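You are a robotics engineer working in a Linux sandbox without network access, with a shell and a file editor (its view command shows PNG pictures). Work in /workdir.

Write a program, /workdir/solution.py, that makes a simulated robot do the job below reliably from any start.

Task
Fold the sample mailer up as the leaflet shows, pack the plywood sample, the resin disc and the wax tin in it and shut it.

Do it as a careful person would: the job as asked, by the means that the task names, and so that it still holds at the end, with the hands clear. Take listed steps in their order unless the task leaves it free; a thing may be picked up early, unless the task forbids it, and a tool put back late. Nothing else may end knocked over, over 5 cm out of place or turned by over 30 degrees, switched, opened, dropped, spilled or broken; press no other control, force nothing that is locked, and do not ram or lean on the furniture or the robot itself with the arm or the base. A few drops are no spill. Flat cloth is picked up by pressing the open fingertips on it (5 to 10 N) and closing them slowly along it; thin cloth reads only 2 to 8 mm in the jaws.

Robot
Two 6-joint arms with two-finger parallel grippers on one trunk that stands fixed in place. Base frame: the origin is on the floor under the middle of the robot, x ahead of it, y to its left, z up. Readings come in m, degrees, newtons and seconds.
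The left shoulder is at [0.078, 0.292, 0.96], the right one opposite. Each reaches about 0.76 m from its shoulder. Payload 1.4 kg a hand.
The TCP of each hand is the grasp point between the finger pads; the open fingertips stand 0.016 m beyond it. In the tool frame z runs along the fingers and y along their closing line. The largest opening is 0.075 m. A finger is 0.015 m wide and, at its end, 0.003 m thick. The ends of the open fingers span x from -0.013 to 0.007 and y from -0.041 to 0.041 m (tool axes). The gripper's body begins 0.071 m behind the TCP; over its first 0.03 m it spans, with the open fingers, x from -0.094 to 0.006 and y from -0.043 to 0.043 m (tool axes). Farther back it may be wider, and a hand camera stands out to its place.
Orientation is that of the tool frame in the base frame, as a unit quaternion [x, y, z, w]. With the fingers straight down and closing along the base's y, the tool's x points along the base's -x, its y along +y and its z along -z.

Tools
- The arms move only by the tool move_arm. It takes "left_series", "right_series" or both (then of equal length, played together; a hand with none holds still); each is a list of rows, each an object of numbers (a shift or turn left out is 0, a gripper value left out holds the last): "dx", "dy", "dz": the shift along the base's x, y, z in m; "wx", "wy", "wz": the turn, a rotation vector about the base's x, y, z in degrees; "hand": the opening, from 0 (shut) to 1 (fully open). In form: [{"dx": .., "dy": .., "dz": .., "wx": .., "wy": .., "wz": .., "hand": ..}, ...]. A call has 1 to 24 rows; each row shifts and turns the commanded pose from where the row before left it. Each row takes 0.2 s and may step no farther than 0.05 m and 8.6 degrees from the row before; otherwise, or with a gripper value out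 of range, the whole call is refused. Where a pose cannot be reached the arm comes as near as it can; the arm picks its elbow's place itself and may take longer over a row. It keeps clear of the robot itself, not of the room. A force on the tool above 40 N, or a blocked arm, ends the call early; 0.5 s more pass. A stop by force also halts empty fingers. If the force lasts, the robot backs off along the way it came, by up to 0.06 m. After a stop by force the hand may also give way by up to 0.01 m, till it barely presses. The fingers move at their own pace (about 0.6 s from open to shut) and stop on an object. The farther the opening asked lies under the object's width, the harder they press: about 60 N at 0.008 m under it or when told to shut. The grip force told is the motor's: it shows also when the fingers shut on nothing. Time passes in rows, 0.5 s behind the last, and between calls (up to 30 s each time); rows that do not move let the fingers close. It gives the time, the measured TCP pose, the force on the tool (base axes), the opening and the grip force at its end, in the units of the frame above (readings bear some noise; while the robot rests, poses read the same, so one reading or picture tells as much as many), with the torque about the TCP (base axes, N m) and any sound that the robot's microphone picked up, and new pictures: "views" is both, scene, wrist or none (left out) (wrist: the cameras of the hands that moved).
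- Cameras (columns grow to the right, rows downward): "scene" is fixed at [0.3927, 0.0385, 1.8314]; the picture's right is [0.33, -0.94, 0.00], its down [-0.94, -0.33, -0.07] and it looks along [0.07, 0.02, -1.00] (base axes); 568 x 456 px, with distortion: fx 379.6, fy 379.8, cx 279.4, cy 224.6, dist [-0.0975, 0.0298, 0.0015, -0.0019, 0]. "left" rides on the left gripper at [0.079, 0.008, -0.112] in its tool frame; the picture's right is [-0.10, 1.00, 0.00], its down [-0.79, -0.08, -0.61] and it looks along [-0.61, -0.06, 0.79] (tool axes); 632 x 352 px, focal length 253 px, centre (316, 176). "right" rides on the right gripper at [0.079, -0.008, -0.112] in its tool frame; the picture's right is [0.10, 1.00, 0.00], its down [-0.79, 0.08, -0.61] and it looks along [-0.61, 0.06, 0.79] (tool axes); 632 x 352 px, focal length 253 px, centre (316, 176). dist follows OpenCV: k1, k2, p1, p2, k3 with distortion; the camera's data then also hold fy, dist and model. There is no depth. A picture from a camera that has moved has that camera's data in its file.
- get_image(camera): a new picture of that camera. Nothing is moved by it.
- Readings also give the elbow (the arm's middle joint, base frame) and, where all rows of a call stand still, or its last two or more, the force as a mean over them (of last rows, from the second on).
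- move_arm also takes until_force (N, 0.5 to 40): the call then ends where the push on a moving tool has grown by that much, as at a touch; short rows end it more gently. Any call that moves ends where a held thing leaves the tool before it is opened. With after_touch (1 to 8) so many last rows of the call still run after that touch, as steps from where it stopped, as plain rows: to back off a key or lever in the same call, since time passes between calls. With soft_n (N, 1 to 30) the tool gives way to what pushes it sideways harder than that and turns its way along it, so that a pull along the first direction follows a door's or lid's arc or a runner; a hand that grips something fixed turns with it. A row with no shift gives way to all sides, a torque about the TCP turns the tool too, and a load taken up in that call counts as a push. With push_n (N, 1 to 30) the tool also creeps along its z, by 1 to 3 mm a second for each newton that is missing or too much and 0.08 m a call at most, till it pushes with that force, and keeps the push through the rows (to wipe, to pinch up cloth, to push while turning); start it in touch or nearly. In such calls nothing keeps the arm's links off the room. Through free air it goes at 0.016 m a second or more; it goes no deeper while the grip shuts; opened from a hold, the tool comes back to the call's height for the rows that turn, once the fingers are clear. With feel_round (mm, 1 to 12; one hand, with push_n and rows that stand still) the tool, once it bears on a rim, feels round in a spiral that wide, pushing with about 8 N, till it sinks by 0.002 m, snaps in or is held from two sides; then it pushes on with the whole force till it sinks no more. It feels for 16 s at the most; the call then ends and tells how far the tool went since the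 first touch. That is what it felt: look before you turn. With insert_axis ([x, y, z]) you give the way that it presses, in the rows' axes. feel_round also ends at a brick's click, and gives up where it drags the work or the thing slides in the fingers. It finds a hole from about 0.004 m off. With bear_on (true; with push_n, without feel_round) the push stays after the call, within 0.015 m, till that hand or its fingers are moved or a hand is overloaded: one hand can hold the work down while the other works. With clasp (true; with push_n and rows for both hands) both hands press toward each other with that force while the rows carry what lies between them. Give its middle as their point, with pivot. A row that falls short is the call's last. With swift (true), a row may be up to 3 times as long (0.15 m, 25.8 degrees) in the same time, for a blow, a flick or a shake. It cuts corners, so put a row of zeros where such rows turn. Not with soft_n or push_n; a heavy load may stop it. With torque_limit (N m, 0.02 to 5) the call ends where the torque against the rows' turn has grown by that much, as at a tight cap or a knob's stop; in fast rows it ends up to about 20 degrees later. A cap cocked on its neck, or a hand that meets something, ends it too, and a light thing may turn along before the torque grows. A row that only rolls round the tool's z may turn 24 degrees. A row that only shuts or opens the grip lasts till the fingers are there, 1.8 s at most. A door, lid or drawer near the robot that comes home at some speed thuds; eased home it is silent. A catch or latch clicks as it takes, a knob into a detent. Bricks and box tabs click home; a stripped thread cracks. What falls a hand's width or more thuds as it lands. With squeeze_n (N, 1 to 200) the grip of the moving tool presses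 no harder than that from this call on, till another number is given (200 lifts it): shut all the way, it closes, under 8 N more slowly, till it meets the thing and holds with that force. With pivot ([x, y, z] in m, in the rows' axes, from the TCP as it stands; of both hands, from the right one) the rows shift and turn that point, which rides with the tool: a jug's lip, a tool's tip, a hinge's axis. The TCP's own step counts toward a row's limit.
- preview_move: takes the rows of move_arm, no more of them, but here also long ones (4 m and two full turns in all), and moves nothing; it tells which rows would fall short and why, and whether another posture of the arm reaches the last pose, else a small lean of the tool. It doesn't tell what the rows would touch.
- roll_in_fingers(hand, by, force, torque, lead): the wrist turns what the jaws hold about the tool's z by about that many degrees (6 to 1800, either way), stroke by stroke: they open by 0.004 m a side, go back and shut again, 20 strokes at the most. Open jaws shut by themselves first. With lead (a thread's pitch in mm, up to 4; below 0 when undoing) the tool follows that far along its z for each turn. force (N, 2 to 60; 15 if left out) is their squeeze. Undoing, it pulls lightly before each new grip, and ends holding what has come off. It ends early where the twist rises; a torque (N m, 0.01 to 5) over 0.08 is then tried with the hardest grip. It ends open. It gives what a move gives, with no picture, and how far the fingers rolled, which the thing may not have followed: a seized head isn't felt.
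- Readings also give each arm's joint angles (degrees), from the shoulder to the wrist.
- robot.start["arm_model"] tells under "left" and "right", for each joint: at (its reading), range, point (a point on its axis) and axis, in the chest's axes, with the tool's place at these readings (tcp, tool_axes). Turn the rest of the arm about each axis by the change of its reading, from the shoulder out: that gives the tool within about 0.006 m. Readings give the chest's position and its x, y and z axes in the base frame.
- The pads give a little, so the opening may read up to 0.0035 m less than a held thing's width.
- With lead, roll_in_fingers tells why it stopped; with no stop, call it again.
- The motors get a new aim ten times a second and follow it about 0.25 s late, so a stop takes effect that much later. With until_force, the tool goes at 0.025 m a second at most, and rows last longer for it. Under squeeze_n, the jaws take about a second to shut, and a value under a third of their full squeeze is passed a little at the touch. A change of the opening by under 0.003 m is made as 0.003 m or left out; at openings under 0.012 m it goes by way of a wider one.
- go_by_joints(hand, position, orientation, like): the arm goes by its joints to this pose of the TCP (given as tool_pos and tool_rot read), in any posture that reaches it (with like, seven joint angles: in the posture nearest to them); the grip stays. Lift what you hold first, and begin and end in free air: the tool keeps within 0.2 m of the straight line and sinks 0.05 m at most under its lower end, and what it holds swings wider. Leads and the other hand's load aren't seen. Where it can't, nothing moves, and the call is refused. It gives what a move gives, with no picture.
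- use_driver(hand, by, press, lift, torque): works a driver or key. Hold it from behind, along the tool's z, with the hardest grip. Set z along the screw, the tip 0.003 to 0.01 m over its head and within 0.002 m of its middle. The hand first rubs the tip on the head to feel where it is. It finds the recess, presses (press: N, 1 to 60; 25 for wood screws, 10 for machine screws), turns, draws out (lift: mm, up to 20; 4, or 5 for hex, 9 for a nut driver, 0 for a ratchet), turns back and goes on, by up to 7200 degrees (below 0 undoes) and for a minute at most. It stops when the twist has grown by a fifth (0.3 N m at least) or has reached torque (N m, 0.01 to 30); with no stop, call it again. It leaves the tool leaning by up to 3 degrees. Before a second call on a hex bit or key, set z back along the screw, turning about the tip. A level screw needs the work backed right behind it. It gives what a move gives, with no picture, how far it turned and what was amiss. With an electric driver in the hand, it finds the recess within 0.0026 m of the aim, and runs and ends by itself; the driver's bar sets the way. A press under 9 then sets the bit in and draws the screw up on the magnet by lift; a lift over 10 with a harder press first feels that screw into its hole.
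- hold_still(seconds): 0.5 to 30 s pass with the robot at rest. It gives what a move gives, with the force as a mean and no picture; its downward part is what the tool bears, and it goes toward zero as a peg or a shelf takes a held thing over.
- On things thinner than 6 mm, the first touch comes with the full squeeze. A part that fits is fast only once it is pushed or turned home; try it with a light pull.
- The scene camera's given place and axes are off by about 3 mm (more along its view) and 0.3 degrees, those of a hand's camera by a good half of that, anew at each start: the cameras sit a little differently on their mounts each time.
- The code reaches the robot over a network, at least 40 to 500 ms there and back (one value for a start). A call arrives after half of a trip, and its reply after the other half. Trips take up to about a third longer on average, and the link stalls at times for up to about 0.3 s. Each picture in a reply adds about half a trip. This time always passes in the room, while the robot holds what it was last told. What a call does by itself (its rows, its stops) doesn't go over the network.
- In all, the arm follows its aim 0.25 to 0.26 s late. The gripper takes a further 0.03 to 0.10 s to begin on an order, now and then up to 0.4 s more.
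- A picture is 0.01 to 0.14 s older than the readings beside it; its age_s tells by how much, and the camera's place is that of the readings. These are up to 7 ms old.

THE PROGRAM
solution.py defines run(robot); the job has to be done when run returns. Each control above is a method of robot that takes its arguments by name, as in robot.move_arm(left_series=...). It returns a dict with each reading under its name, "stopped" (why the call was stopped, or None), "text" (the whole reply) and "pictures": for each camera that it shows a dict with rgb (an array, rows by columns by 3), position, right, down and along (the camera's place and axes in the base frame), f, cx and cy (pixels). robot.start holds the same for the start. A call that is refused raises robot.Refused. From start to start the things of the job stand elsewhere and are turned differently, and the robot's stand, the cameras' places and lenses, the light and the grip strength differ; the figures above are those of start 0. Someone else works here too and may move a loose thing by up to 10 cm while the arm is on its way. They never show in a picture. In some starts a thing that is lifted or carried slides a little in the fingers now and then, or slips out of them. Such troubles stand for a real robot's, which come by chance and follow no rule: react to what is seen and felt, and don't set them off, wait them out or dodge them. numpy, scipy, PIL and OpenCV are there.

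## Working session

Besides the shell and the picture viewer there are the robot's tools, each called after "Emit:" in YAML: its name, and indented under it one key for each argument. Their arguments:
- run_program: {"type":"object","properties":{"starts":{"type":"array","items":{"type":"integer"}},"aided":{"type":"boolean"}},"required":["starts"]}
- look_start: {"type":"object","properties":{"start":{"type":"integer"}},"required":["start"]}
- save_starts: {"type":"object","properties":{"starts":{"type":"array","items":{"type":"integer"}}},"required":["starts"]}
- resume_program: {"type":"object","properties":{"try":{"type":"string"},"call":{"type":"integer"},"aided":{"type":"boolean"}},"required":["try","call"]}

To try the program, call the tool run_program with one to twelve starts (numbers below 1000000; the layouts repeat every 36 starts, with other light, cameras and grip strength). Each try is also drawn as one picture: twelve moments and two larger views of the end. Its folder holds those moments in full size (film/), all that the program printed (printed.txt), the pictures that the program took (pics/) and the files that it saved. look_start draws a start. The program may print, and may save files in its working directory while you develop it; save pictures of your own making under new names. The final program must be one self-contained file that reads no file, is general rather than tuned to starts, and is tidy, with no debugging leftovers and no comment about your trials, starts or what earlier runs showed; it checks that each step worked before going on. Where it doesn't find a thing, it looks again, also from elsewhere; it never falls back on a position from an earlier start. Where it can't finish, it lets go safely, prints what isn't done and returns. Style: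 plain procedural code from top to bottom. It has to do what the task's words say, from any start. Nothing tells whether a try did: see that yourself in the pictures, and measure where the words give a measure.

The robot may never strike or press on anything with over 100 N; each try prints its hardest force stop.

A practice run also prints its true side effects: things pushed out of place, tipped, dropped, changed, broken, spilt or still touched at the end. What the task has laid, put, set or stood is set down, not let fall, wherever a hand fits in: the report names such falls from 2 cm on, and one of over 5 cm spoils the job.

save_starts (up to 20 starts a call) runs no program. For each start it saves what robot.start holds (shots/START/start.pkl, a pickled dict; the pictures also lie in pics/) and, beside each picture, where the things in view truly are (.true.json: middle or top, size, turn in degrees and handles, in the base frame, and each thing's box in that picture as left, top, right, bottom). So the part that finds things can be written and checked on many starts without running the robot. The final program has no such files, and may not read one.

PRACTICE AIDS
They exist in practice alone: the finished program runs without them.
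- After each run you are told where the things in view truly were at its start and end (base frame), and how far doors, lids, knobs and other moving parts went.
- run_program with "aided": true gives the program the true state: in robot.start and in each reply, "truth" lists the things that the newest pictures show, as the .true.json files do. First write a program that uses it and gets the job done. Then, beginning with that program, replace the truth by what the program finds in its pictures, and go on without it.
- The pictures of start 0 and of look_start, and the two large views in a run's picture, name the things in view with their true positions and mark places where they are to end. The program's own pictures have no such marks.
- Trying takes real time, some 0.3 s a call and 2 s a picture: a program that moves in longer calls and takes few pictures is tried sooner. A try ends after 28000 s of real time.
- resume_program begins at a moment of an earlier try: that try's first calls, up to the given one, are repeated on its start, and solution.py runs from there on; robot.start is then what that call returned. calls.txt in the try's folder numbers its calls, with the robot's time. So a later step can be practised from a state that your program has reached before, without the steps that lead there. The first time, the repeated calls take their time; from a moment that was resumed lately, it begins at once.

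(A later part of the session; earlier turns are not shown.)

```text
truly, at the end (base frame, m): sample mailer middle [0.405, 0.026, 0.741], turned -90.0 degrees; plywood sample middle [0.406, -0.031, 0.752], turned 90.0 degrees; sample mailer inside top [0.409, 0.026, 0.743], turned -90.0 degrees; resin disc middle [0.388, -0.271, 0.748], turned -38.0 degrees; wax tin middle [0.321, 0.414, 0.749], turned 46.0 degrees; sample mailer left lid wing middle [0.445, 0.132, 0.844], turned to 22.5 degrees (shut 90.0, open 0.0); sample mailer left wall top middle [0.405, 0.121, 0.799], turned to 94.3 degrees (shut 90.0, open 0.0); sample mailer right lid wing middle [0.452, -0.082, 0.844], turned to -1.1 degrees (shut 90.0, open 0.0); sample mailer left outer wall middle [0.405, 0.124, 0.771], turned to 89.5 degrees (shut 90.0, open 0.0); sample mailer left inner wall middle [0.405, 0.117, 0.771], turned to 84.9 degrees (shut 90.0, open 0.0); sample mailer right wall top middle [0.404, -0.069, 0.799], turned to 94.8 degrees (shut 90.0, open 0.0); sample mailer right outer wall middle [0.404, -0.073, 0.771], turned to 89.6 degrees (shut 90.0, open 0.0); sample mailer right inner wall middle [0.404, -0.066, 0.771], turned to 85.1 degrees (shut 90.0, open 0.0); sample mailer tuck flap middle [0.452, 0.026, 0.915], turned to 1.1 degrees (shut 90.0, open 0.0); sample mailer front wall middle [0.358, 0.026, 0.77], turned to 89.4 degrees (shut 90.0, open 0.0); sample mailer lid middle [0.452, 0.026, 0.844], turned to 0.8 degrees (shut 90.0, open 0.0)
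truly, parts that move: sample mailer tuck flap turns from 90 (shut) to 0 (open) degrees: -0 at the start, -3.7 to 4.7 on the way, 1.1 at the end; sample mailer right lid wing turns from 90 (shut) to 0 (open) degrees: 0 at the start, -1.8 to 0.4 on the way, -1.1 at the end; sample mailer lid turns from 90 (shut) to 0 (open) degrees: -0 at the start, -3.2 to 15.2 on the way, 0.8 at the end; sample mailer right back ear turns from 90 (shut) to 0 (open) degrees: 0 at the start, -5.2 to 153.7 on the way, 89.4 at the end; sample mailer right outer wall turns from 90 (shut) to 0 (open) degrees: -0 at the start, -0.2 to 90.4 on the way, 89.6 at the end; sample mailer right wall top turns from 90 (shut) to 0 (open) degrees: -0 at the start, -0.1 to 100.7 on the way, 94.8 at the end; sample mailer back wall turns from 90 (shut) to 0 (open) degrees: -0 at the start, -0.3 to 89.7 on the way, 89.2 at the end; sample mailer right inner wall turns from 90 (shut) to 0 (open) degrees: -0 at the start, -0.1 to 111.1 on the way, 85.1 at the end
647 in hand resin disc 0.36 -27.9 R [184.1 -16.4  33.9] F[-3.1 -1.6  1.4] o42 front=89.4 back=89.2 lid=0.8 flap=1.1 LO=89.5 LT=94.3 LI=84.9 RFE=89.4 RW=-1.1 RO=89.6 RT=94.8 RI=85.1 M[405.  26. 741.] -90 t0
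   true ply [406. -31. 752.] y90 t0 res [ 391. -158.  774.] y27 t1 wax [321. 414. 749.] y46 t0 | est res [ 384. -286.    0.] wax [330. 410.  90.]
#819 945s/1669 in box resin disc 0.03 [ -3.8 -36.1 -88.1] front=89.4 back=89.2 lid=0.8 flap=1.1 LT=94.3 LI=84.9 RFE=89.4 RW=-1.1 RO=89.6 RT=94.8 RI=85.1 M[405.  26. 741.] -90 t0
   true ply [406. -31. 752.] y90 t0 res [ 397. -267.  748.] y27 t0 wax [321. 414. 749.] y46 t0 | est res [ 384. -286.    0.] wax [330. 410.  90.]
#826 953s/1679 see resin disc 0.72 [ 392. -278.    0.] was [ 395. -273.    0.] grasp (np.float64(64.60790854949202), 39) front=89.4 back=89.2 lid=0.8 flap=1.1 LW=22.5 LO=89.5 LT=94.3 LI=84.9 RW=-1.1 RO=89.6 RT=94.8 RI=85.1 M[405.  26. 741.] -90 t0
#829 958s/1684 lifted resin disc R [292.8 -10.2  33.8] F[ 3.8 -0.6 -3.6] o41 front=89.4 back=89.2 lid=0.8 flap=1.1 LW=22.5 LO=89.5 LT=94.3 RW=-1.1 RO=89.6 RT=94.8 RI=85.1 M[405.  26. 741.] -90 t0
#833 962s/1693 in hand resin disc 0.36 -29.9 R [184.2 -18.9  34.5] F[-3.2 -1.2  0.6] o41 front=89.4 back=89.2 lid=0.8 flap=1.1 LO=89.5 LT=94.3 LI=84.9 RFE=89.4 RW=-1.1 RO=89.6 RT=94.8 RI=85.1 M[405.  26. 741.] -90 t0
   true ply [406. -31. 752.] y90 t0 res [ 384. -158.  775.] y-38 t1 wax [321. 414. 749.] y46 t0 | est res [ 392. -278.    0.] wax [330. 410.  90.]
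#847 978s/1715 in box resin disc 0.02 [-85.1 -28.9 -88.1] front=89.4 back=89.2 lid=0.8 flap=1.1 LT=94.3 LI=84.9 RFE=89.4 RW=-1.1 RO=89.6 RT=94.8 RI=85.1 M[405.  26. 741.] -90 t0
   true ply [406. -31. 752.] y90 t0 res [ 388. -271.  748.] y-38 t0 wax [321. 414. 749.] y46 t0 | est res [ 392. -278.    0.] wax [330. 410.  90.]
Traceback (most recent call last):
  File "solution.py", line 1914, in run
    try: experiment(robot)
         ~~~~~~~~~~^^^^^^^
  File "solution.py", line 1941, in experiment
    print('== stage',k); stage(); checkpoint()
                         ~~~~~^^
  File "solution.py", line 1842, in pack_all
    pack(item)
    ~~~~^^^^^^
  File "solution.py", line 1708, in pack
    raise Trouble(f"the {item} cannot be packed")
<run_path>.Trouble: the resin disc cannot be packed

start 11: the program ran to its end; ended at 1129 s after 781 calls; force stops 0; side effects: none; picture: runs/065_start11/film.png
truly, at the start (base frame, m): sample mailer middle [0.27, 0.08, 0.741], turned -65.0 degrees; plywood sample middle [0.373, -0.242, 0.749], turned -80.0 degrees; sample mailer inside top [0.273, 0.082, 0.743], turned -65.0 degrees; resin disc middle [0.564, -0.009, 0.748], turned 168.0 degrees; wax tin middle [0.357, 0.343, 0.749], turned -62.0 degrees; sample mailer right inner wall middle [0.352, -0.093, 0.741], turned to -0.0 degrees (shut 90.0, open 0.0); sample mailer right wall top middle [0.338, -0.065, 0.741], turned to -0.0 degrees (shut 90.0, open 0.0); sample mailer right outer wall middle [0.324, -0.035, 0.741], turned to -0.0 degrees (shut 90.0, open 0.0); sample mailer right front ear middle [0.252, -0.056, 0.741], turned to -0.0 degrees (shut 90.0, open 0.0); sample mailer right back ear middle [0.386, 0.008, 0.741], turned to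 0.0 degrees (shut 90.0, open 0.0); sample mailer left back ear middle [0.287, 0.215, 0.741], turned to 0.0 degrees (shut 90.0, open 0.0); sample mailer left lid wing middle [0.358, 0.241, 0.741], turned to 0.0 degrees (shut 90.0, open 0.0); sample mailer left outer wall middle [0.215, 0.195, 0.741], turned to -0.0 degrees (shut 90.0, open 0.0); sample mailer left wall top middle [0.201, 0.224, 0.741], turned to -0.0 degrees (shut 90.0, open 0.0); sample mailer back wall middle [0.338, 0.112, 0.741], turned to -0.0 degrees (shut 90.0, open 0.0); sample mailer lid middle [0.405, 0.144, 0.741], turned to -0.0 degrees (shut 90.0, open 0.0)
truly, at the end (base frame, m): sample mailer right wall top middle [0.413, -0.09, 0.799], turned to 94.8 degrees (shut 90.0, open 0.0); sample mailer left wall top middle [0.428, 0.1, 0.799], turned to 94.5 degrees (shut 90.0, open 0.0); sample mailer right outer wall middle [0.413, -0.093, 0.771], turned to 89.5 degrees (shut 90.0, open 0.0); sample mailer left outer wall middle [0.428, 0.104, 0.771], turned to 89.5 degrees (shut 90.0, open 0.0); sample mailer right inner wall middle [0.413, -0.086, 0.771], turned to 84.5 degrees (shut 90.0, open 0.0); sample mailer left inner wall middle [0.428, 0.097, 0.771], turned to 84.7 degrees (shut 90.0, open 0.0); sample mailer left lid wing middle [0.429, 0.09, 0.777], turned to 96.8 degrees (shut 90.0, open 0.0); sample mailer front wall middle [0.374, 0.009, 0.77], turned to 89.1 degrees (shut 90.0, open 0.0); sample mailer lid middle [0.421, 0.005, 0.797], turned to 91.5 degrees (shut 90.0, open 0.0)
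truly, parts that move: sample mailer right inner wall turns from 90 (shut) to 0 (open) degrees: -0 at the start, -2.1 to 110.9 on the way, 84.5 at the end; sample mailer right wall top turns from 90 (shut) to 0 (open) degrees: -0 at the start, -0.1 to 98.6 on the way, 94.8 at the end; sample mailer right outer wall turns from 90 (shut) to 0 (open) degrees: -0 at the start, -0.2 to 90.2 on the way, 89.5 at the end; sample mailer right front ear turns from 90 (shut) to 0 (open) degrees: -0 at the start, -16.8 to 163.1 on the way, 89.4 at the end; sample mailer right back ear turns from 90 (shut) to 0 (open) degrees: 0 at the start, -6.2 to 149 on the way, 89.4 at the end; sample mailer left back ear turns from 90 (shut) to 0 (open) degrees: 0 at the start, -1 to 145.6 on the way, 89.4 at the end; sample mailer left lid wing turns from 90 (shut) to 0 (open) degrees: 0 at the start, 0 to 170.1 on the way, 96.8 at the end; sample mailer left outer wall turns from 90 (shut) to 0 (open) degrees: -0 at the start, -0.1 to 90.4 on the way, 89.5 at the end
.4] o2 front=89.6 back=90.0 lid=-2.5 flap=-0.4 LW=96.9 LO=89.5 LT=94.4 LI=84.9 RW=97.9 RT=94.7 RI=84.6 M[417.   4. 741.] -95 t0
#734 1060s/1870 flap bent R [ 57.1  56.8 154.8] F[-2.5 -5.1  3.1] o2 front=89.6 back=84.7 lid=-12.2 flap=83.0 LW=96.9 LO=89.5 LT=94.4 LI=84.9 RW=97.9 RT=94.7 RI=84.6 M[418.   4. 741.] -94 t0
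#744 1070s/1901 check flap back=89.2 lid=-1.1 flap=43.9 LFE=89.4 LW=96.9 LO=89.5 LT=94.4 LI=84.9 RW=97.9 RO=89.5 RT=94.7 RI=84.6 M[417.   4. 741.] -94 t0
   est  [420.    3.  -94.4] front=90~0 back=89~0 flap=45~1 LFE=84~1 LBE=83~1 LW=97~3 LO=89~0 LT=89~2 LI=90~2 RFE=90~2 RBE=90~2 RW=95~2 RO=89~0 RT=89~2 RI=90~2
   checkpoint 744
== stage 8
#757 1092s/1937 in R [ 20.4 -29.3  78.9] F[-2.4 -3.8  3.1] o50 front=89.6 back=91.3 lid=68.7 flap=104.7 LW=96.9 LT=94.5 LI=84.8 RW=96.6 RO=89.6 RT=94.8 RI=84.5 M[418.   4. 741.] -94 t0
#758 1093s/1939 down R [ 20.5 -31.4  70.1] F[-2.6 -3.  14.2] o50 front=89.6 back=91.3 lid=76.9 flap=100.5 LW=96.9 LT=94.5 LI=84.8 RW=96.6 RO=89.6 RT=94.8 RI=84.5 M[418.   4. 741.] -94 t0
#759 1097s/1946 pressed R [ 20.6 -31.3  70.1] F[-0.7 -1.5 14.2] o50 front=89.6 back=91.3 lid=76.9 flap=100.5 LW=96.9 LT=94.5 LI=84.8 RW=97.4 RO=89.5 RT=94.8 RI=84.5 M[418.   4. 741.] -94 t0
#764 1101s/1955 shut front=89.6 back=91.3 lid=72.7 flap=102.9 LFE=89.4 LW=96.8 LO=89.5 LT=94.5 LI=84.8 RW=97.5 RO=89.6 RT=94.8 RI=84.5 M[418.   4. 741.] -94 t0
   est  [420.5   2.7 -94.6] front=90~0 back=90~0 lid=74~1 flap=98~1 LFE=84~1 LBE=83~1 LW=97~3 LO=89~0 LT=89~2 LI=90~2 RFE=90~2 RBE=90~2 RW=95~2 RO=89~0 RT=89~2 RI=90~2
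#767 1109s/1966 in R [ 23.3 -37.3  76.5] F[-5.7 -3.9  0.2] o50 front=90.3 back=91.3 lid=76.1 flap=101.4 LW=96.8 LO=89.6 LT=94.5 LI=84.7 RW=97.9 RO=89.6 RT=94.8 RI=84.5 M[420.   5. 741.] -94 t0
#768 1110s/1968 down R [ 22.9 -39.6  62.9] F[-0.6 -0.2  3.7] o50 front=89.2 back=91.2 lid=88.7 flap=90.9 LW=96.8 LO=89.5 LT=94.5 LI=84.7 RW=97.7 RO=89.5 RT=94.8 RI=84.5 M[420.   5. 741.] -94 t0
#775 1121s/1987 pressed R [ 23.8 -39.1  57.8] F[-2.4 -0.1 13.9] o50 front=89.1 back=91.4 lid=91.5 flap=88.1 LW=96.8 LO=89.5 LT=94.5 LI=84.7 RW=97.7 RO=89.5 RT=94.8 RI=84.5 M[420.   5. 741.] -94 t0
#780 1124s/1996 shut front=89.1 back=91.3 lid=91.5 flap=88.1 LW=96.8 LO=89.5 LT=94.5 LI=84.7 RW=97.7 RO=89.5 RT=94.8 RI=84.5 M[420.   5. 741.] -94 t0
   est  [423.    4.4 -94.9] front=90~0 back=90~0 lid=87~1 flap=88~1 LFE=83~1 LBE=83~1 LW=97~3 LO=89~0 LT=89~2 LI=90~2 RFE=90~2 RBE=90~2 RW=95~2 RO=89~0 RT=89~2 RI=90~2
   checkpoint 780
== stage 9
   checkpoint 781

start 24: the program ran to its end; ended at 797 s after 732 calls; force stops 0; side effects: none; picture: runs/065_start24/film.png
truly, at the start (base frame, m): sample mailer middle [0.365, 0.074, 0.741], turned -101.0 degrees; plywood sample middle [0.468, -0.169, 0.749], turned 126.0 degrees; sample mailer inside top [0.369, 0.073, 0.743], turned -101.0 degrees; resin disc middle [0.562, -0.133, 0.748], turned 36.0 degrees; wax tin middle [0.417, 0.427, 0.749], turned 79.0 degrees; sample mailer left front ear middle [0.315, 0.201, 0.741], turned to -0.0 degrees (shut 90.0, open 0.0); sample mailer front wall middle [0.291, 0.089, 0.741], turned to 0.0 degrees (shut 90.0, open 0.0); sample mailer left outer wall middle [0.39, 0.199, 0.741], turned to -0.0 degrees (shut 90.0, open 0.0); sample mailer left wall top middle [0.396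, 0.231, 0.741], turned to -0.0 degrees (shut 90.0, open 0.0); sample mailer left inner wall middle [0.402, 0.262, 0.741], turned to -0.0 degrees (shut 90.0, open 0.0); sample mailer left back ear middle [0.46, 0.172, 0.741], turned to 0.0 degrees (shut 90.0, open 0.0); sample mailer back wall middle [0.439, 0.059, 0.741], turned to -0.0 degrees (shut 90.0, open 0.0); sample mailer right front ear middle [0.27, -0.024, 0.741], turned to -0.0 degrees (shut 90.0, open 0.0); sample mailer right outer wall middle [0.34, -0.051, 0.741], turned to -0.0 degrees (shut 90.0, open 0.0); sample mailer right back ear middle [0.415, -0.053, 0.741], turned to 0.0 degrees (shut 90.0, open 0.0); sample mailer right wall top middle [0.333, -0.083, 0.741], turned to -0.0 degrees (shut 90.0, open 0.0)
truly, at the end (base frame, m): sample mailer middle [0.408, 0.007, 0.741], turned -93.0 degrees; wax tin middle [0.401, 0.018, 0.752], turned 114.0 degrees; sample mailer left wall top middle [0.413, 0.103, 0.799], turned to 94.9 degrees (shut 90.0, open 0.0); sample mailer right wall top middle [0.403, -0.088, 0.799], turned to 94.8 degrees (shut 90.0, open 0.0); sample mailer left lid wing middle [0.409, 0.092, 0.791], turned to 96.3 degrees (shut 90.0, open 0.0); sample mailer left outer wall middle [0.413, 0.106, 0.771], turned to 89.5 degrees (shut 90.0, open 0.0); sample mailer left inner wall middle [0.413, 0.099, 0.771], turned to 84.4 degrees (shut 90.0, open 0.0); sample mailer right outer wall middle [0.403, -0.091, 0.771], turned to 89.5 degrees (shut 90.0, open 0.0); sample mailer right lid wing middle [0.4, -0.077, 0.791], turned to 97.1 degrees (shut 90.0, open 0.0); sample mailer tuck flap middle [0.366, 0.01, 0.797], turned to 102.4 degrees (shut 90.0, open 0.0); sample mailer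 lid middle [0.41, 0.007, 0.811], turned to 73.6 degrees (shut 90.0, open 0.0); sample mailer front wall middle [0.361, 0.01, 0.77], turned to 89.6 degrees (shut 90.0, open 0.0)
truly, parts that move: sample mailer left front ear turns from 90 (shut) to 0 (open) degrees: -0 at the start, -13.4 to 154 on the way, 89.4 at the end; sample mailer front wall turns from 90 (shut) to 0 (open) degrees: 0 at the start, -0.1 to 141.2 on the way, 89.6 at the end; sample mailer left outer wall turns from 90 (shut) to 0 (open) degrees: -0 at the start, -0.1 to 90.2 on the way, 89.5 at the end; sample mailer left wall top turns from 90 (shut) to 0 (open) degrees: -0 at the start, -0 to 153.5 on the way, 94.9 at the end; sample mailer left inner wall turns from 90 (shut) to 0 (open) degrees: -0 at the start, -4.7 to 109.3 on the way, 84.4 at the end; sample mailer left back ear turns from 90 (shut) to 0 (open) degrees: 0 at the start, -1 to 147.4 on the way, 89.4 at the end; sample mailer back wall turns from 90 (shut) to 0 (open) degrees: -0 at the start, -0.5 to 91.3 on the way, 91.3 at the end; sample mailer right front ear turns from 90 (shut) to 0 (open) degrees: -0 at the start, -13.4 to 164.7 on the way, 89.4 at the end
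24s/1454 behind R [114.7  77.5 111.4] F[-3.3  0.4  0. ] o0 front=89.9 back=89.3 lid=-0.9 LBE=89.4 LW=96.4 LO=89.5 LT=94.9 LI=84.4 RW=-0.7 RO=89.5 RT=94.7 M[408.   8. 742.] -94 t0
#675 735s/1490 pinched R [ 57.1  44.  110.9] F[-1.  -2.3  0.1] o9 front=89.9 lid=1.1 flap=1.1 LBE=89.4 LW=96.4 LO=89.5 LT=94.9 LI=84.4 RW=169.0 RT=94.8 RI=84.5 M[408.   8. 742.] -94 t0
#679 738s/1501 check right wing front=89.9 back=90.1 LFE=89.4 LBE=89.4 LW=96.4 LO=89.5 LT=94.9 LI=84.4 RW=97.1 RO=89.5 RT=94.8 M[408.   8. 742.] -94 t0
   est  [404.7   8.  -93. ] front=89~0 back=89~0 LFE=89~2 LBE=90~2 LW=95~2 LO=88~0 LT=89~2 LI=90~2 RFE=86~1 RBE=88~2 RW=99~8 RO=89~0 RT=90~2 RI=90~2
#694 751s/1530 front gripped L [ 48.2 -48.1  36.8] F[-1.1  1.1 23.4] o2 front=89.7 back=90.1 LW=96.4 LO=89.5 LT=94.9 LI=84.4 RW=97.1 RO=89.5 RT=94.8 RI=84.5 M[407.   8. 742.] -93 t0
#696 754s/1539 flap gripped R [ 55.3  52.3 175.6] F[0.2 0.5 1.2] o2 front=89.7 back=90.2 lid=-1.0 flap=-1.8 LW=96.4 LO=89.5 LT=94.9 LI=84.4 RW=97.1 RT=94.8 RI=84.5 M[407.   8. 742.] -93 t0
#701 762s/1571 flap bent R [ 57.   57.9 155.7] F[-1.8  3.4  3.6] o2 front=89.6 back=84.8 lid=-11.9 flap=82.8 LW=96.4 LO=89.5 LT=94.9 LI=84.4 RW=97.1 RT=94.8 RI=84.5 M[408.   8. 741.] -93 t0
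#711 770s/1594 check flap back=89.2 lid=-0.9 flap=42.9 LFE=89.4 LW=96.3 LO=89.5 LT=94.9 LI=84.4 RW=97.0 RO=89.5 RT=94.8 RI=84.5 M[408.   8. 741.] -93 t0
   est  [406.3   8.  -93.2] front=89~0 back=89~0 flap=43~1 LFE=89~2 LBE=90~2 LW=95~1 LO=88~0 LT=89~2 LI=90~2 RFE=85~1 RBE=87~2 RW=99~3 RO=89~0 RT=90~2 RI=90~2
   checkpoint 711
== stage 8
#724 786s/1624 in R [ 19.6 -29.4  80.3] F[-2.3 -5.   3.7] o50 front=89.6 back=91.3 lid=68.7 flap=104.7 LW=96.3 LT=94.9 LI=84.4 RW=96.5 RO=89.5 RT=94.8 RI=84.5 M[409.   8. 741.] -93 t0
#725 787s/1625 down R [ 20.5 -31.1  70.9] F[-2.7 -2.2 15.4] o50 front=89.6 back=91.3 lid=76.9 flap=100.5 LW=96.3 LT=94.9 LI=84.4 RW=96.6 RO=89.5 RT=94.8 RI=84.5 M[409.   8. 741.] -93 t0
#726 790s/1632 pressed R [ 20.1 -31.4  71. ] F[-2.1 -2.2 15.2] o50 front=89.6 back=91.3 lid=77.0 flap=100.5 LW=96.3 LT=94.9 LI=84.4 RW=97.3 RO=89.5 RT=94.8 RI=84.5 M[409.   8. 741.] -93 t0
#731 794s/1640 shut front=89.6 back=91.3 lid=73.6 flap=102.4 LFE=89.4 LW=96.3 LO=89.5 LT=94.9 LI=84.4 RW=97.1 RO=89.5 RT=94.8 RI=84.5 M[408.   7. 741.] -93 t0
   est  [406.3   7.7 -93.4] front=89~0 back=91~0 lid=88~2 flap=86~1 LFE=89~2 LBE=90~2 LW=95~1 LO=88~0 LT=89~2 LI=90~2 RFE=85~1 RBE=87~1 RW=99~3 RO=89~0 RT=90~2 RI=90~2
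   checkpoint 731
== stage 9
   checkpoint 732

start 30: the program crashed; ended at 882 s after 749 calls; force stops 0; side effects: none; picture: runs/065_start30/film.png
truly, at the start (base frame, m): sample mailer middle [0.362, 0.096, 0.741], turned -79.0 degrees; plywood sample middle [0.4, -0.255, 0.749], turned 89.0 degrees; sample mailer inside top [0.366, 0.096, 0.743], turned -79.0 degrees; resin disc middle [0.489, -0.114, 0.748], turned -72.0 degrees; wax tin middle [0.237, 0.3, 0.749], turned -102.0 degrees; sample mailer right front ear middle [0.313, -0.032, 0.741], turned to -0.0 degrees (shut 90.0, open 0.0); sample mailer left back ear middle [0.412, 0.223, 0.741], turned to 0.0 degrees (shut 90.0, open 0.0); sample mailer left outer wall middle [0.337, 0.221, 0.741], turned to -0.0 degrees (shut 90.0, open 0.0); sample mailer left wall top middle [0.331, 0.252, 0.741], turned to -0.0 degrees (shut 90.0, open 0.0); sample mailer right wall top middle [0.394, -0.061, 0.741], turned to -0.0 degrees (shut 90.0, open 0.0); sample mailer right outer wall middle [0.388, -0.029, 0.741], turned to -0.0 degrees (shut 90.0, open 0.0); sample mailer right inner wall middle [0.4, -0.092, 0.741], turned to -0.0 degrees (shut 90.0, open 0.0); sample mailer left inner wall middle [0.325, 0.283, 0.741], turned to -0.0 degrees (shut 90.0, open 0.0); sample mailer left lid wing middle [0.487, 0.231, 0.741], turned to 0.0 degrees (shut 90.0, open 0.0); sample mailer back wall middle [0.437, 0.111, 0.741], turned to -0.0 degrees (shut 90.0, open 0.0); sample mailer left front ear middle [0.267, 0.194, 0.741], turned to -0.0 degrees (shut 90.0, open 0.0)
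truly, at the end (base frame, m): sample mailer middle [0.414, 0.011, 0.741], turned -86.0 degrees; plywood sample middle [0.419, -0.045, 0.752], turned 94.0 degrees; sample mailer inside top [0.418, 0.011, 0.743], turned -86.0 degrees; resin disc middle [0.426, -0.291, 0.748], turned -78.0 degrees; wax tin middle [0.338, 0.405, 0.749], turned -101.0 degrees; sample mailer left lid wing middle [0.449, 0.12, 0.844], turned to 20.9 degrees (shut 90.0, open 0.0); sample mailer left wall top middle [0.408, 0.106, 0.799], turned to 94.7 degrees (shut 90.0, open 0.0); sample mailer left outer wall middle [0.408, 0.109, 0.771], turned to 89.5 degrees (shut 90.0, open 0.0); sample mailer left inner wall middle [0.408, 0.102, 0.771], turned to 84.5 degrees (shut 90.0, open 0.0); sample mailer right lid wing middle [0.471, -0.094, 0.844], turned to -1.2 degrees (shut 90.0, open 0.0); sample mailer right wall top middle [0.421, -0.084, 0.799], turned to 94.6 degrees (shut 90.0, open 0.0); sample mailer right outer wall middle [0.421, -0.087, 0.771], turned to 89.5 degrees (shut 90.0, open 0.0); sample mailer right inner wall middle [0.42, -0.08, 0.771], turned to 84.7 degrees (shut 90.0, open 0.0); sample mailer tuck flap middle [0.466, 0.014, 0.915], turned to 1.2 degrees (shut 90.0, open 0.0); sample mailer lid middle [0.463, 0.014, 0.844], turned to -1.5 degrees (shut 90.0, open 0.0); sample mailer front wall middle [0.368, 0.008, 0.77], turned to 89.4 degrees (shut 90.0, open 0.0)
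truly, parts that move: sample mailer right front ear turns from 90 (shut) to 0 (open) degrees: -0 at the start, -14.1 to 164.5 on the way, 89.4 at the end; sample mailer left back ear turns from 90 (shut) to 0 (open) degrees: 0 at the start, -1 to 145.5 on the way, 89.4 at the end; sample mailer left outer wall turns from 90 (shut) to 0 (open) degrees: -0 at the start, -0.1 to 90.4 on the way, 89.5 at the end; sample mailer left wall top turns from 90 (shut) to 0 (open) degrees: -0 at the start, -0 to 154.1 on the way, 94.7 at the end; sample mailer right wall top turns from 90 (shut) to 0 (open) degrees: -0 at the start, -0 to 150.9 on the way, 94.6 at the end; sample mailer right outer wall turns from 90 (shut) to 0 (open) degrees: -0 at the start, -0.2 to 90.4 on the way, 89.5 at the end; sample mailer right inner wall turns from 90 (shut) to 0 (open) degrees: -0 at the start, -0 to 111.4 on the way, 84.7 at the end; sample mailer left inner wall turns from 90 (shut) to 0 (open) degrees: -0 at the start, -0.8 to 113.1 on the way, 84.5 at the end
n disc 0.40 -23.2 R [184.6 -18.6  33.1] F[-2.9 -2.5  1.5] o42 front=89.4 back=89.1 lid=-1.5 flap=1.2 LO=89.5 LT=94.7 LI=84.5 RFE=89.4 RW=-1.2 RO=89.5 RT=94.6 RI=84.7 M[414.  11. 741.] -86 t0
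   true ply [419. -45. 752.] y94 t0 res [ 414. -174.  775.] y-20 t1 wax [338. 405. 749.] y-101 t0 | est res [ 434. -293.    0.] wax [330. 410.  90.]
#715 842s/1552 in box resin disc 0.03 [ -7.1 -32.5  84.5] front=89.4 back=89.1 lid=-1.5 flap=1.2 LT=94.7 LI=84.5 RFE=89.4 RW=-1.2 RO=89.5 RT=94.6 RI=84.7 M[414.  11. 741.] -86 t0
   true ply [419. -45. 752.] y94 t0 res [ 429. -293.  748.] y-20 t0 wax [338. 405. 749.] y-101 t0 | est res [ 434. -293.    0.] wax [330. 410.  90.]
#722 850s/1564 see resin disc 0.71 [ 433. -285.    0.] was [ 438. -278.    0.] grasp (np.float64(63.33091738045005), 39) front=89.4 back=89.1 lid=-1.5 flap=1.2 LW=20.9 LO=89.5 LT=94.7 LI=84.5 RW=-1.2 RO=89.5 RT=94.6 RI=84.7 M[414.  11. 741.] -86 t0
#725 856s/1570 lifted resin disc R [305.8 -13.4  33.1] F[ 1.3 -0.1 -1.7] o42 front=89.4 back=89.1 lid=-1.5 flap=1.2 LW=20.9 LO=89.5 LT=94.7 RW=-1.2 RO=89.5 RT=94.6 RI=84.7 M[414.  11. 741.] -86 t0
#729 860s/1580 in hand resin disc 0.41 -23.2 R [184.7 -18.1  33.5] F[-2.7 -1.7  0.8] o42 front=89.4 back=89.1 lid=-1.5 flap=1.2 LO=89.5 LT=94.7 LI=84.5 RFE=89.4 RW=-1.2 RO=89.5 RT=94.6 RI=84.7 M[414.  11. 741.] -86 t0
   true ply [419. -45. 752.] y94 t0 res [ 413. -175.  776.] y-77 t1 wax [338. 405. 749.] y-101 t0 | est res [ 433. -285.    0.] wax [330. 410.  90.]
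#744 876s/1604 in box resin disc 0.03 [-87.9 -15.7  84.6] front=89.4 back=89.1 lid=-1.5 flap=1.2 LT=94.7 LI=84.5 RFE=89.4 RW=-1.2 RO=89.5 RT=94.6 RI=84.7 M[414.  11. 741.] -86 t0
   true ply [419. -45. 752.] y94 t0 res [ 426. -291.  748.] y-78 t0 wax [338. 405. 749.] y-101 t0 | est res [ 433. -285.    0.] wax [330. 410.  90.]
Traceback (most recent call last):
  File "solution.py", line 1914, in run
    try: experiment(robot)
         ~~~~~~~~~~^^^^^^^
  File "solution.py", line 1941, in experiment
    print('== stage',k); stage(); checkpoint()
                         ~~~~~^^
  File "solution.py", line 1842, in pack_all
    pack(item)
    ~~~~^^^^^^
  File "solution.py", line 1708, in pack
    raise Trouble(f"the {item} cannot be packed")
<run_path>.Trouble: the resin disc cannot be packed

start 9: the program ran to its end; ended at 844 s after 737 calls; force stops 0; side effects: none; picture: runs/065_start9/film.png
truly, at the start (base frame, m): sample mailer middle [0.448, 0.101, 0.741], turned -99.0 degrees; plywood sample middle [0.486, -0.219, 0.749], turned -88.0 degrees; sample mailer inside top [0.452, 0.1, 0.743], turned -99.0 degrees; resin disc middle [0.349, -0.08, 0.748], turned -128.0 degrees; wax tin middle [0.432, 0.445, 0.749], turned -43.0 degrees; sample mailer right inner wall middle [0.418, -0.088, 0.741], turned to -0.0 degrees (shut 90.0, open 0.0); sample mailer right front ear middle [0.357, -0.001, 0.741], turned to -0.0 degrees (shut 90.0, open 0.0); sample mailer right wall top middle [0.423, -0.057, 0.741], turned to -0.0 degrees (shut 90.0, open 0.0); sample mailer right outer wall middle [0.428, -0.025, 0.741], turned to -0.0 degrees (shut 90.0, open 0.0); sample mailer right back ear middle [0.503, -0.025, 0.741], turned to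 0.0 degrees (shut 90.0, open 0.0); sample mailer left front ear middle [0.394, 0.226, 0.741], turned to -0.0 degrees (shut 90.0, open 0.0); sample mailer front wall middle [0.374, 0.113, 0.741], turned to 0.0 degrees (shut 90.0, open 0.0); sample mailer right lid wing middle [0.578, -0.03, 0.741], turned to 0.0 degrees (shut 90.0, open 0.0); sample mailer left outer wall middle [0.469, 0.227, 0.741], turned to -0.0 degrees (shut 90.0, open 0.0); sample mailer left wall top middle [0.474, 0.259, 0.741], turned to -0.0 degrees (shut 90.0, open 0.0); sample mailer back wall middle [0.523, 0.089, 0.741], turned to -0.0 degrees (shut 90.0, open 0.0)
truly, at the end (base frame, m): sample mailer middle [0.41, 0.005, 0.741], turned -89.0 degrees; sample mailer left wall top middle [0.409, 0.1, 0.799], turned to 94.8 degrees (shut 90.0, open 0.0); sample mailer right wall top middle [0.412, -0.09, 0.799], turned to 94.5 degrees (shut 90.0, open 0.0); sample mailer left outer wall middle [0.408, 0.104, 0.771], turned to 89.5 degrees (shut 90.0, open 0.0); sample mailer right outer wall middle [0.412, -0.093, 0.771], turned to 89.5 degrees (shut 90.0, open 0.0); sample mailer left inner wall middle [0.409, 0.096, 0.771], turned to 84.4 degrees (shut 90.0, open 0.0); sample mailer right inner wall middle [0.412, -0.086, 0.771], turned to 84.7 degrees (shut 90.0, open 0.0); sample mailer left lid wing middle [0.41, 0.09, 0.777], turned to 96.8 degrees (shut 90.0, open 0.0); sample mailer lid middle [0.41, 0.005, 0.797], turned to 91.4 degrees (shut 90.0, open 0.0); sample mailer front wall middle [0.363, 0.004, 0.77], turned to 89.1 degrees (shut 90.0, open 0.0)
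truly, parts that move: sample mailer right inner wall turns from 90 (shut) to 0 (open) degrees: -0 at the start, -0.7 to 111.3 on the way, 84.7 at the end; sample mailer right front ear turns from 90 (shut) to 0 (open) degrees: -0 at the start, -8.1 to 167.3 on the way, 89.4 at the end; sample mailer right wall top turns from 90 (shut) to 0 (open) degrees: -0 at the start, -0 to 101.5 on the way, 94.5 at the end; sample mailer right outer wall turns from 90 (shut) to 0 (open) degrees: -0 at the start, -0.2 to 90.4 on the way, 89.5 at the end; sample mailer right back ear turns from 90 (shut) to 0 (open) degrees: 0 at the start, -6.4 to 152.5 on the way, 89.4 at the end; sample mailer left front ear turns from 90 (shut) to 0 (open) degrees: -0 at the start, -8.1 to 159.1 on the way, 89.4 at the end; sample mailer front wall turns from 90 (shut) to 0 (open) degrees: 0 at the start, 0 to 138.7 on the way, 89.1 at the end; sample mailer right lid wing turns from 90 (shut) to 0 (open) degrees: 0 at the start, -0.5 to 169.2 on the way, 96.4 at the end
] -89 t0
#665 761s/1408 behind R [114.9  77.4 107.8] F[-5.8  0.6  0.2] o0 front=89.6 back=89.4 LBE=89.4 LW=96.9 LO=89.5 LT=94.8 LI=84.5 RBE=89.4 RW=-0.4 RO=89.5 RT=94.3 M[412.   6. 742.] -89 t0
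#674 774s/1443 pinched R [ 57.6  43.9 110.1] F[ 2.2 -0.1  0.4] o10 front=89.6 lid=0.9 flap=1.0 LBE=89.4 LW=96.9 LO=89.5 LT=94.8 LI=84.4 RBE=89.4 RW=169.2 RT=94.4 M[412.   6. 742.] -89 t0
#678 776s/1454 check right wing front=89.6 back=89.8 LBE=89.4 LW=96.9 LO=89.5 LT=94.8 LI=84.4 RW=97.4 RO=89.5 RT=94.4 RI=84.8 M[412.   6. 742.] -89 t0
   est  [409.3  -0.6 -88.8] front=90~0 back=89~0 LFE=89~2 LBE=89~2 LW=95~2 LO=88~0 LT=89~2 LI=90~2 RFE=88~2 RBE=87~1 RW=98~8 RO=88~0 RT=89~2 RI=90~2
#693 791s/1483 front gripped L [ 49. -49.  32.] F[-2.   2.9 22.7] o2 front=89.5 back=89.8 LW=96.9 LO=89.5 LT=94.8 LI=84.4 RW=97.3 RO=89.5 RT=94.4 RI=84.8 M[411.   6. 742.] -89 t0
#695 794s/1493 flap gripped R [ 55.8  54.6 172. ] F[-1.2 -0.1  0.6] o2 front=89.5 back=89.8 lid=-3.2 LW=96.9 LO=89.5 LT=94.8 LI=84.4 RW=97.3 RT=94.4 RI=84.8 M[411.   6. 742.] -89 t0
#700 803s/1521 flap bent R [ 56.9  57.5 155.1] F[-4.1  0.7  3.5] o2 front=89.5 back=84.8 lid=-11.5 flap=81.7 LW=96.9 LO=89.5 LT=94.8 LI=84.4 RW=97.3 RT=94.5 RI=84.8 M[411.   5. 741.] -89 t0
#710 810s/1543 check flap back=89.3 lid=-0.6 flap=38.6 LFE=89.4 LW=96.8 LO=89.5 LT=94.8 LI=84.4 RW=97.3 RO=89.5 RT=94.5 RI=84.8 M[411.   5. 741.] -89 t0
   est  [411.6   0.4 -89.7] front=90~0 back=89~0 flap=39~1 LFE=89~2 LBE=89~2 LW=95~1 LO=88~0 LT=89~2 LI=90~2 RFE=88~1 RBE=87~1 RW=97~3 RO=88~0 RT=89~2 RI=90~2
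   checkpoint 710
== stage 8
#723 828s/1575 in R [ 20.6 -30.7  79.7] F[-1.1 -1.2  5.4] o51 front=89.4 back=91.3 lid=65.9 flap=105.5 LW=96.8 LT=94.8 LI=84.4 RW=96.5 RO=89.5 RT=94.5 RI=84.7 M[410.   5. 741.] -89 t0
#724 829s/1578 down R [ 20.5 -34.5  62.8] F[1.9 0.9 5.4] o51 front=89.2 back=91.3 lid=86.7 flap=92.8 LW=96.8 LT=94.8 LI=84.4 RW=96.5 RO=89.5 RT=94.5 RI=84.7 M[410.   5. 741.] -89 t0
#731 838s/1593 pressed R [ 21.2 -34.3  57.3] F[ 0.6  0.3 14.1] o50 front=89.1 back=91.4 lid=91.5 flap=88.1 LW=96.8 LT=94.8 LI=84.4 RW=96.4 RO=89.5 RT=94.5 RI=84.7 M[410.   5. 741.] -89 t0
#736 841s/1600 shut front=89.1 back=91.3 lid=91.4 flap=88.2 LFE=89.4 LW=96.8 LO=89.5 LT=94.8 LI=84.4 RW=96.4 RO=89.5 RT=94.5 RI=84.7 M[410.   5. 741.] -89 t0
   est  [410.1  -0.9 -90. ] front=90~0 back=88~0 lid=87~1 flap=88~1 LFE=89~2 LBE=89~2 LW=95~1 LO=88~0 LT=89~2 LI=90~2 RFE=88~1 RBE=87~1 RW=97~3 RO=88~0 RT=89~2 RI=90~2
   checkpoint 736
== stage 9
   checkpoint 737
```

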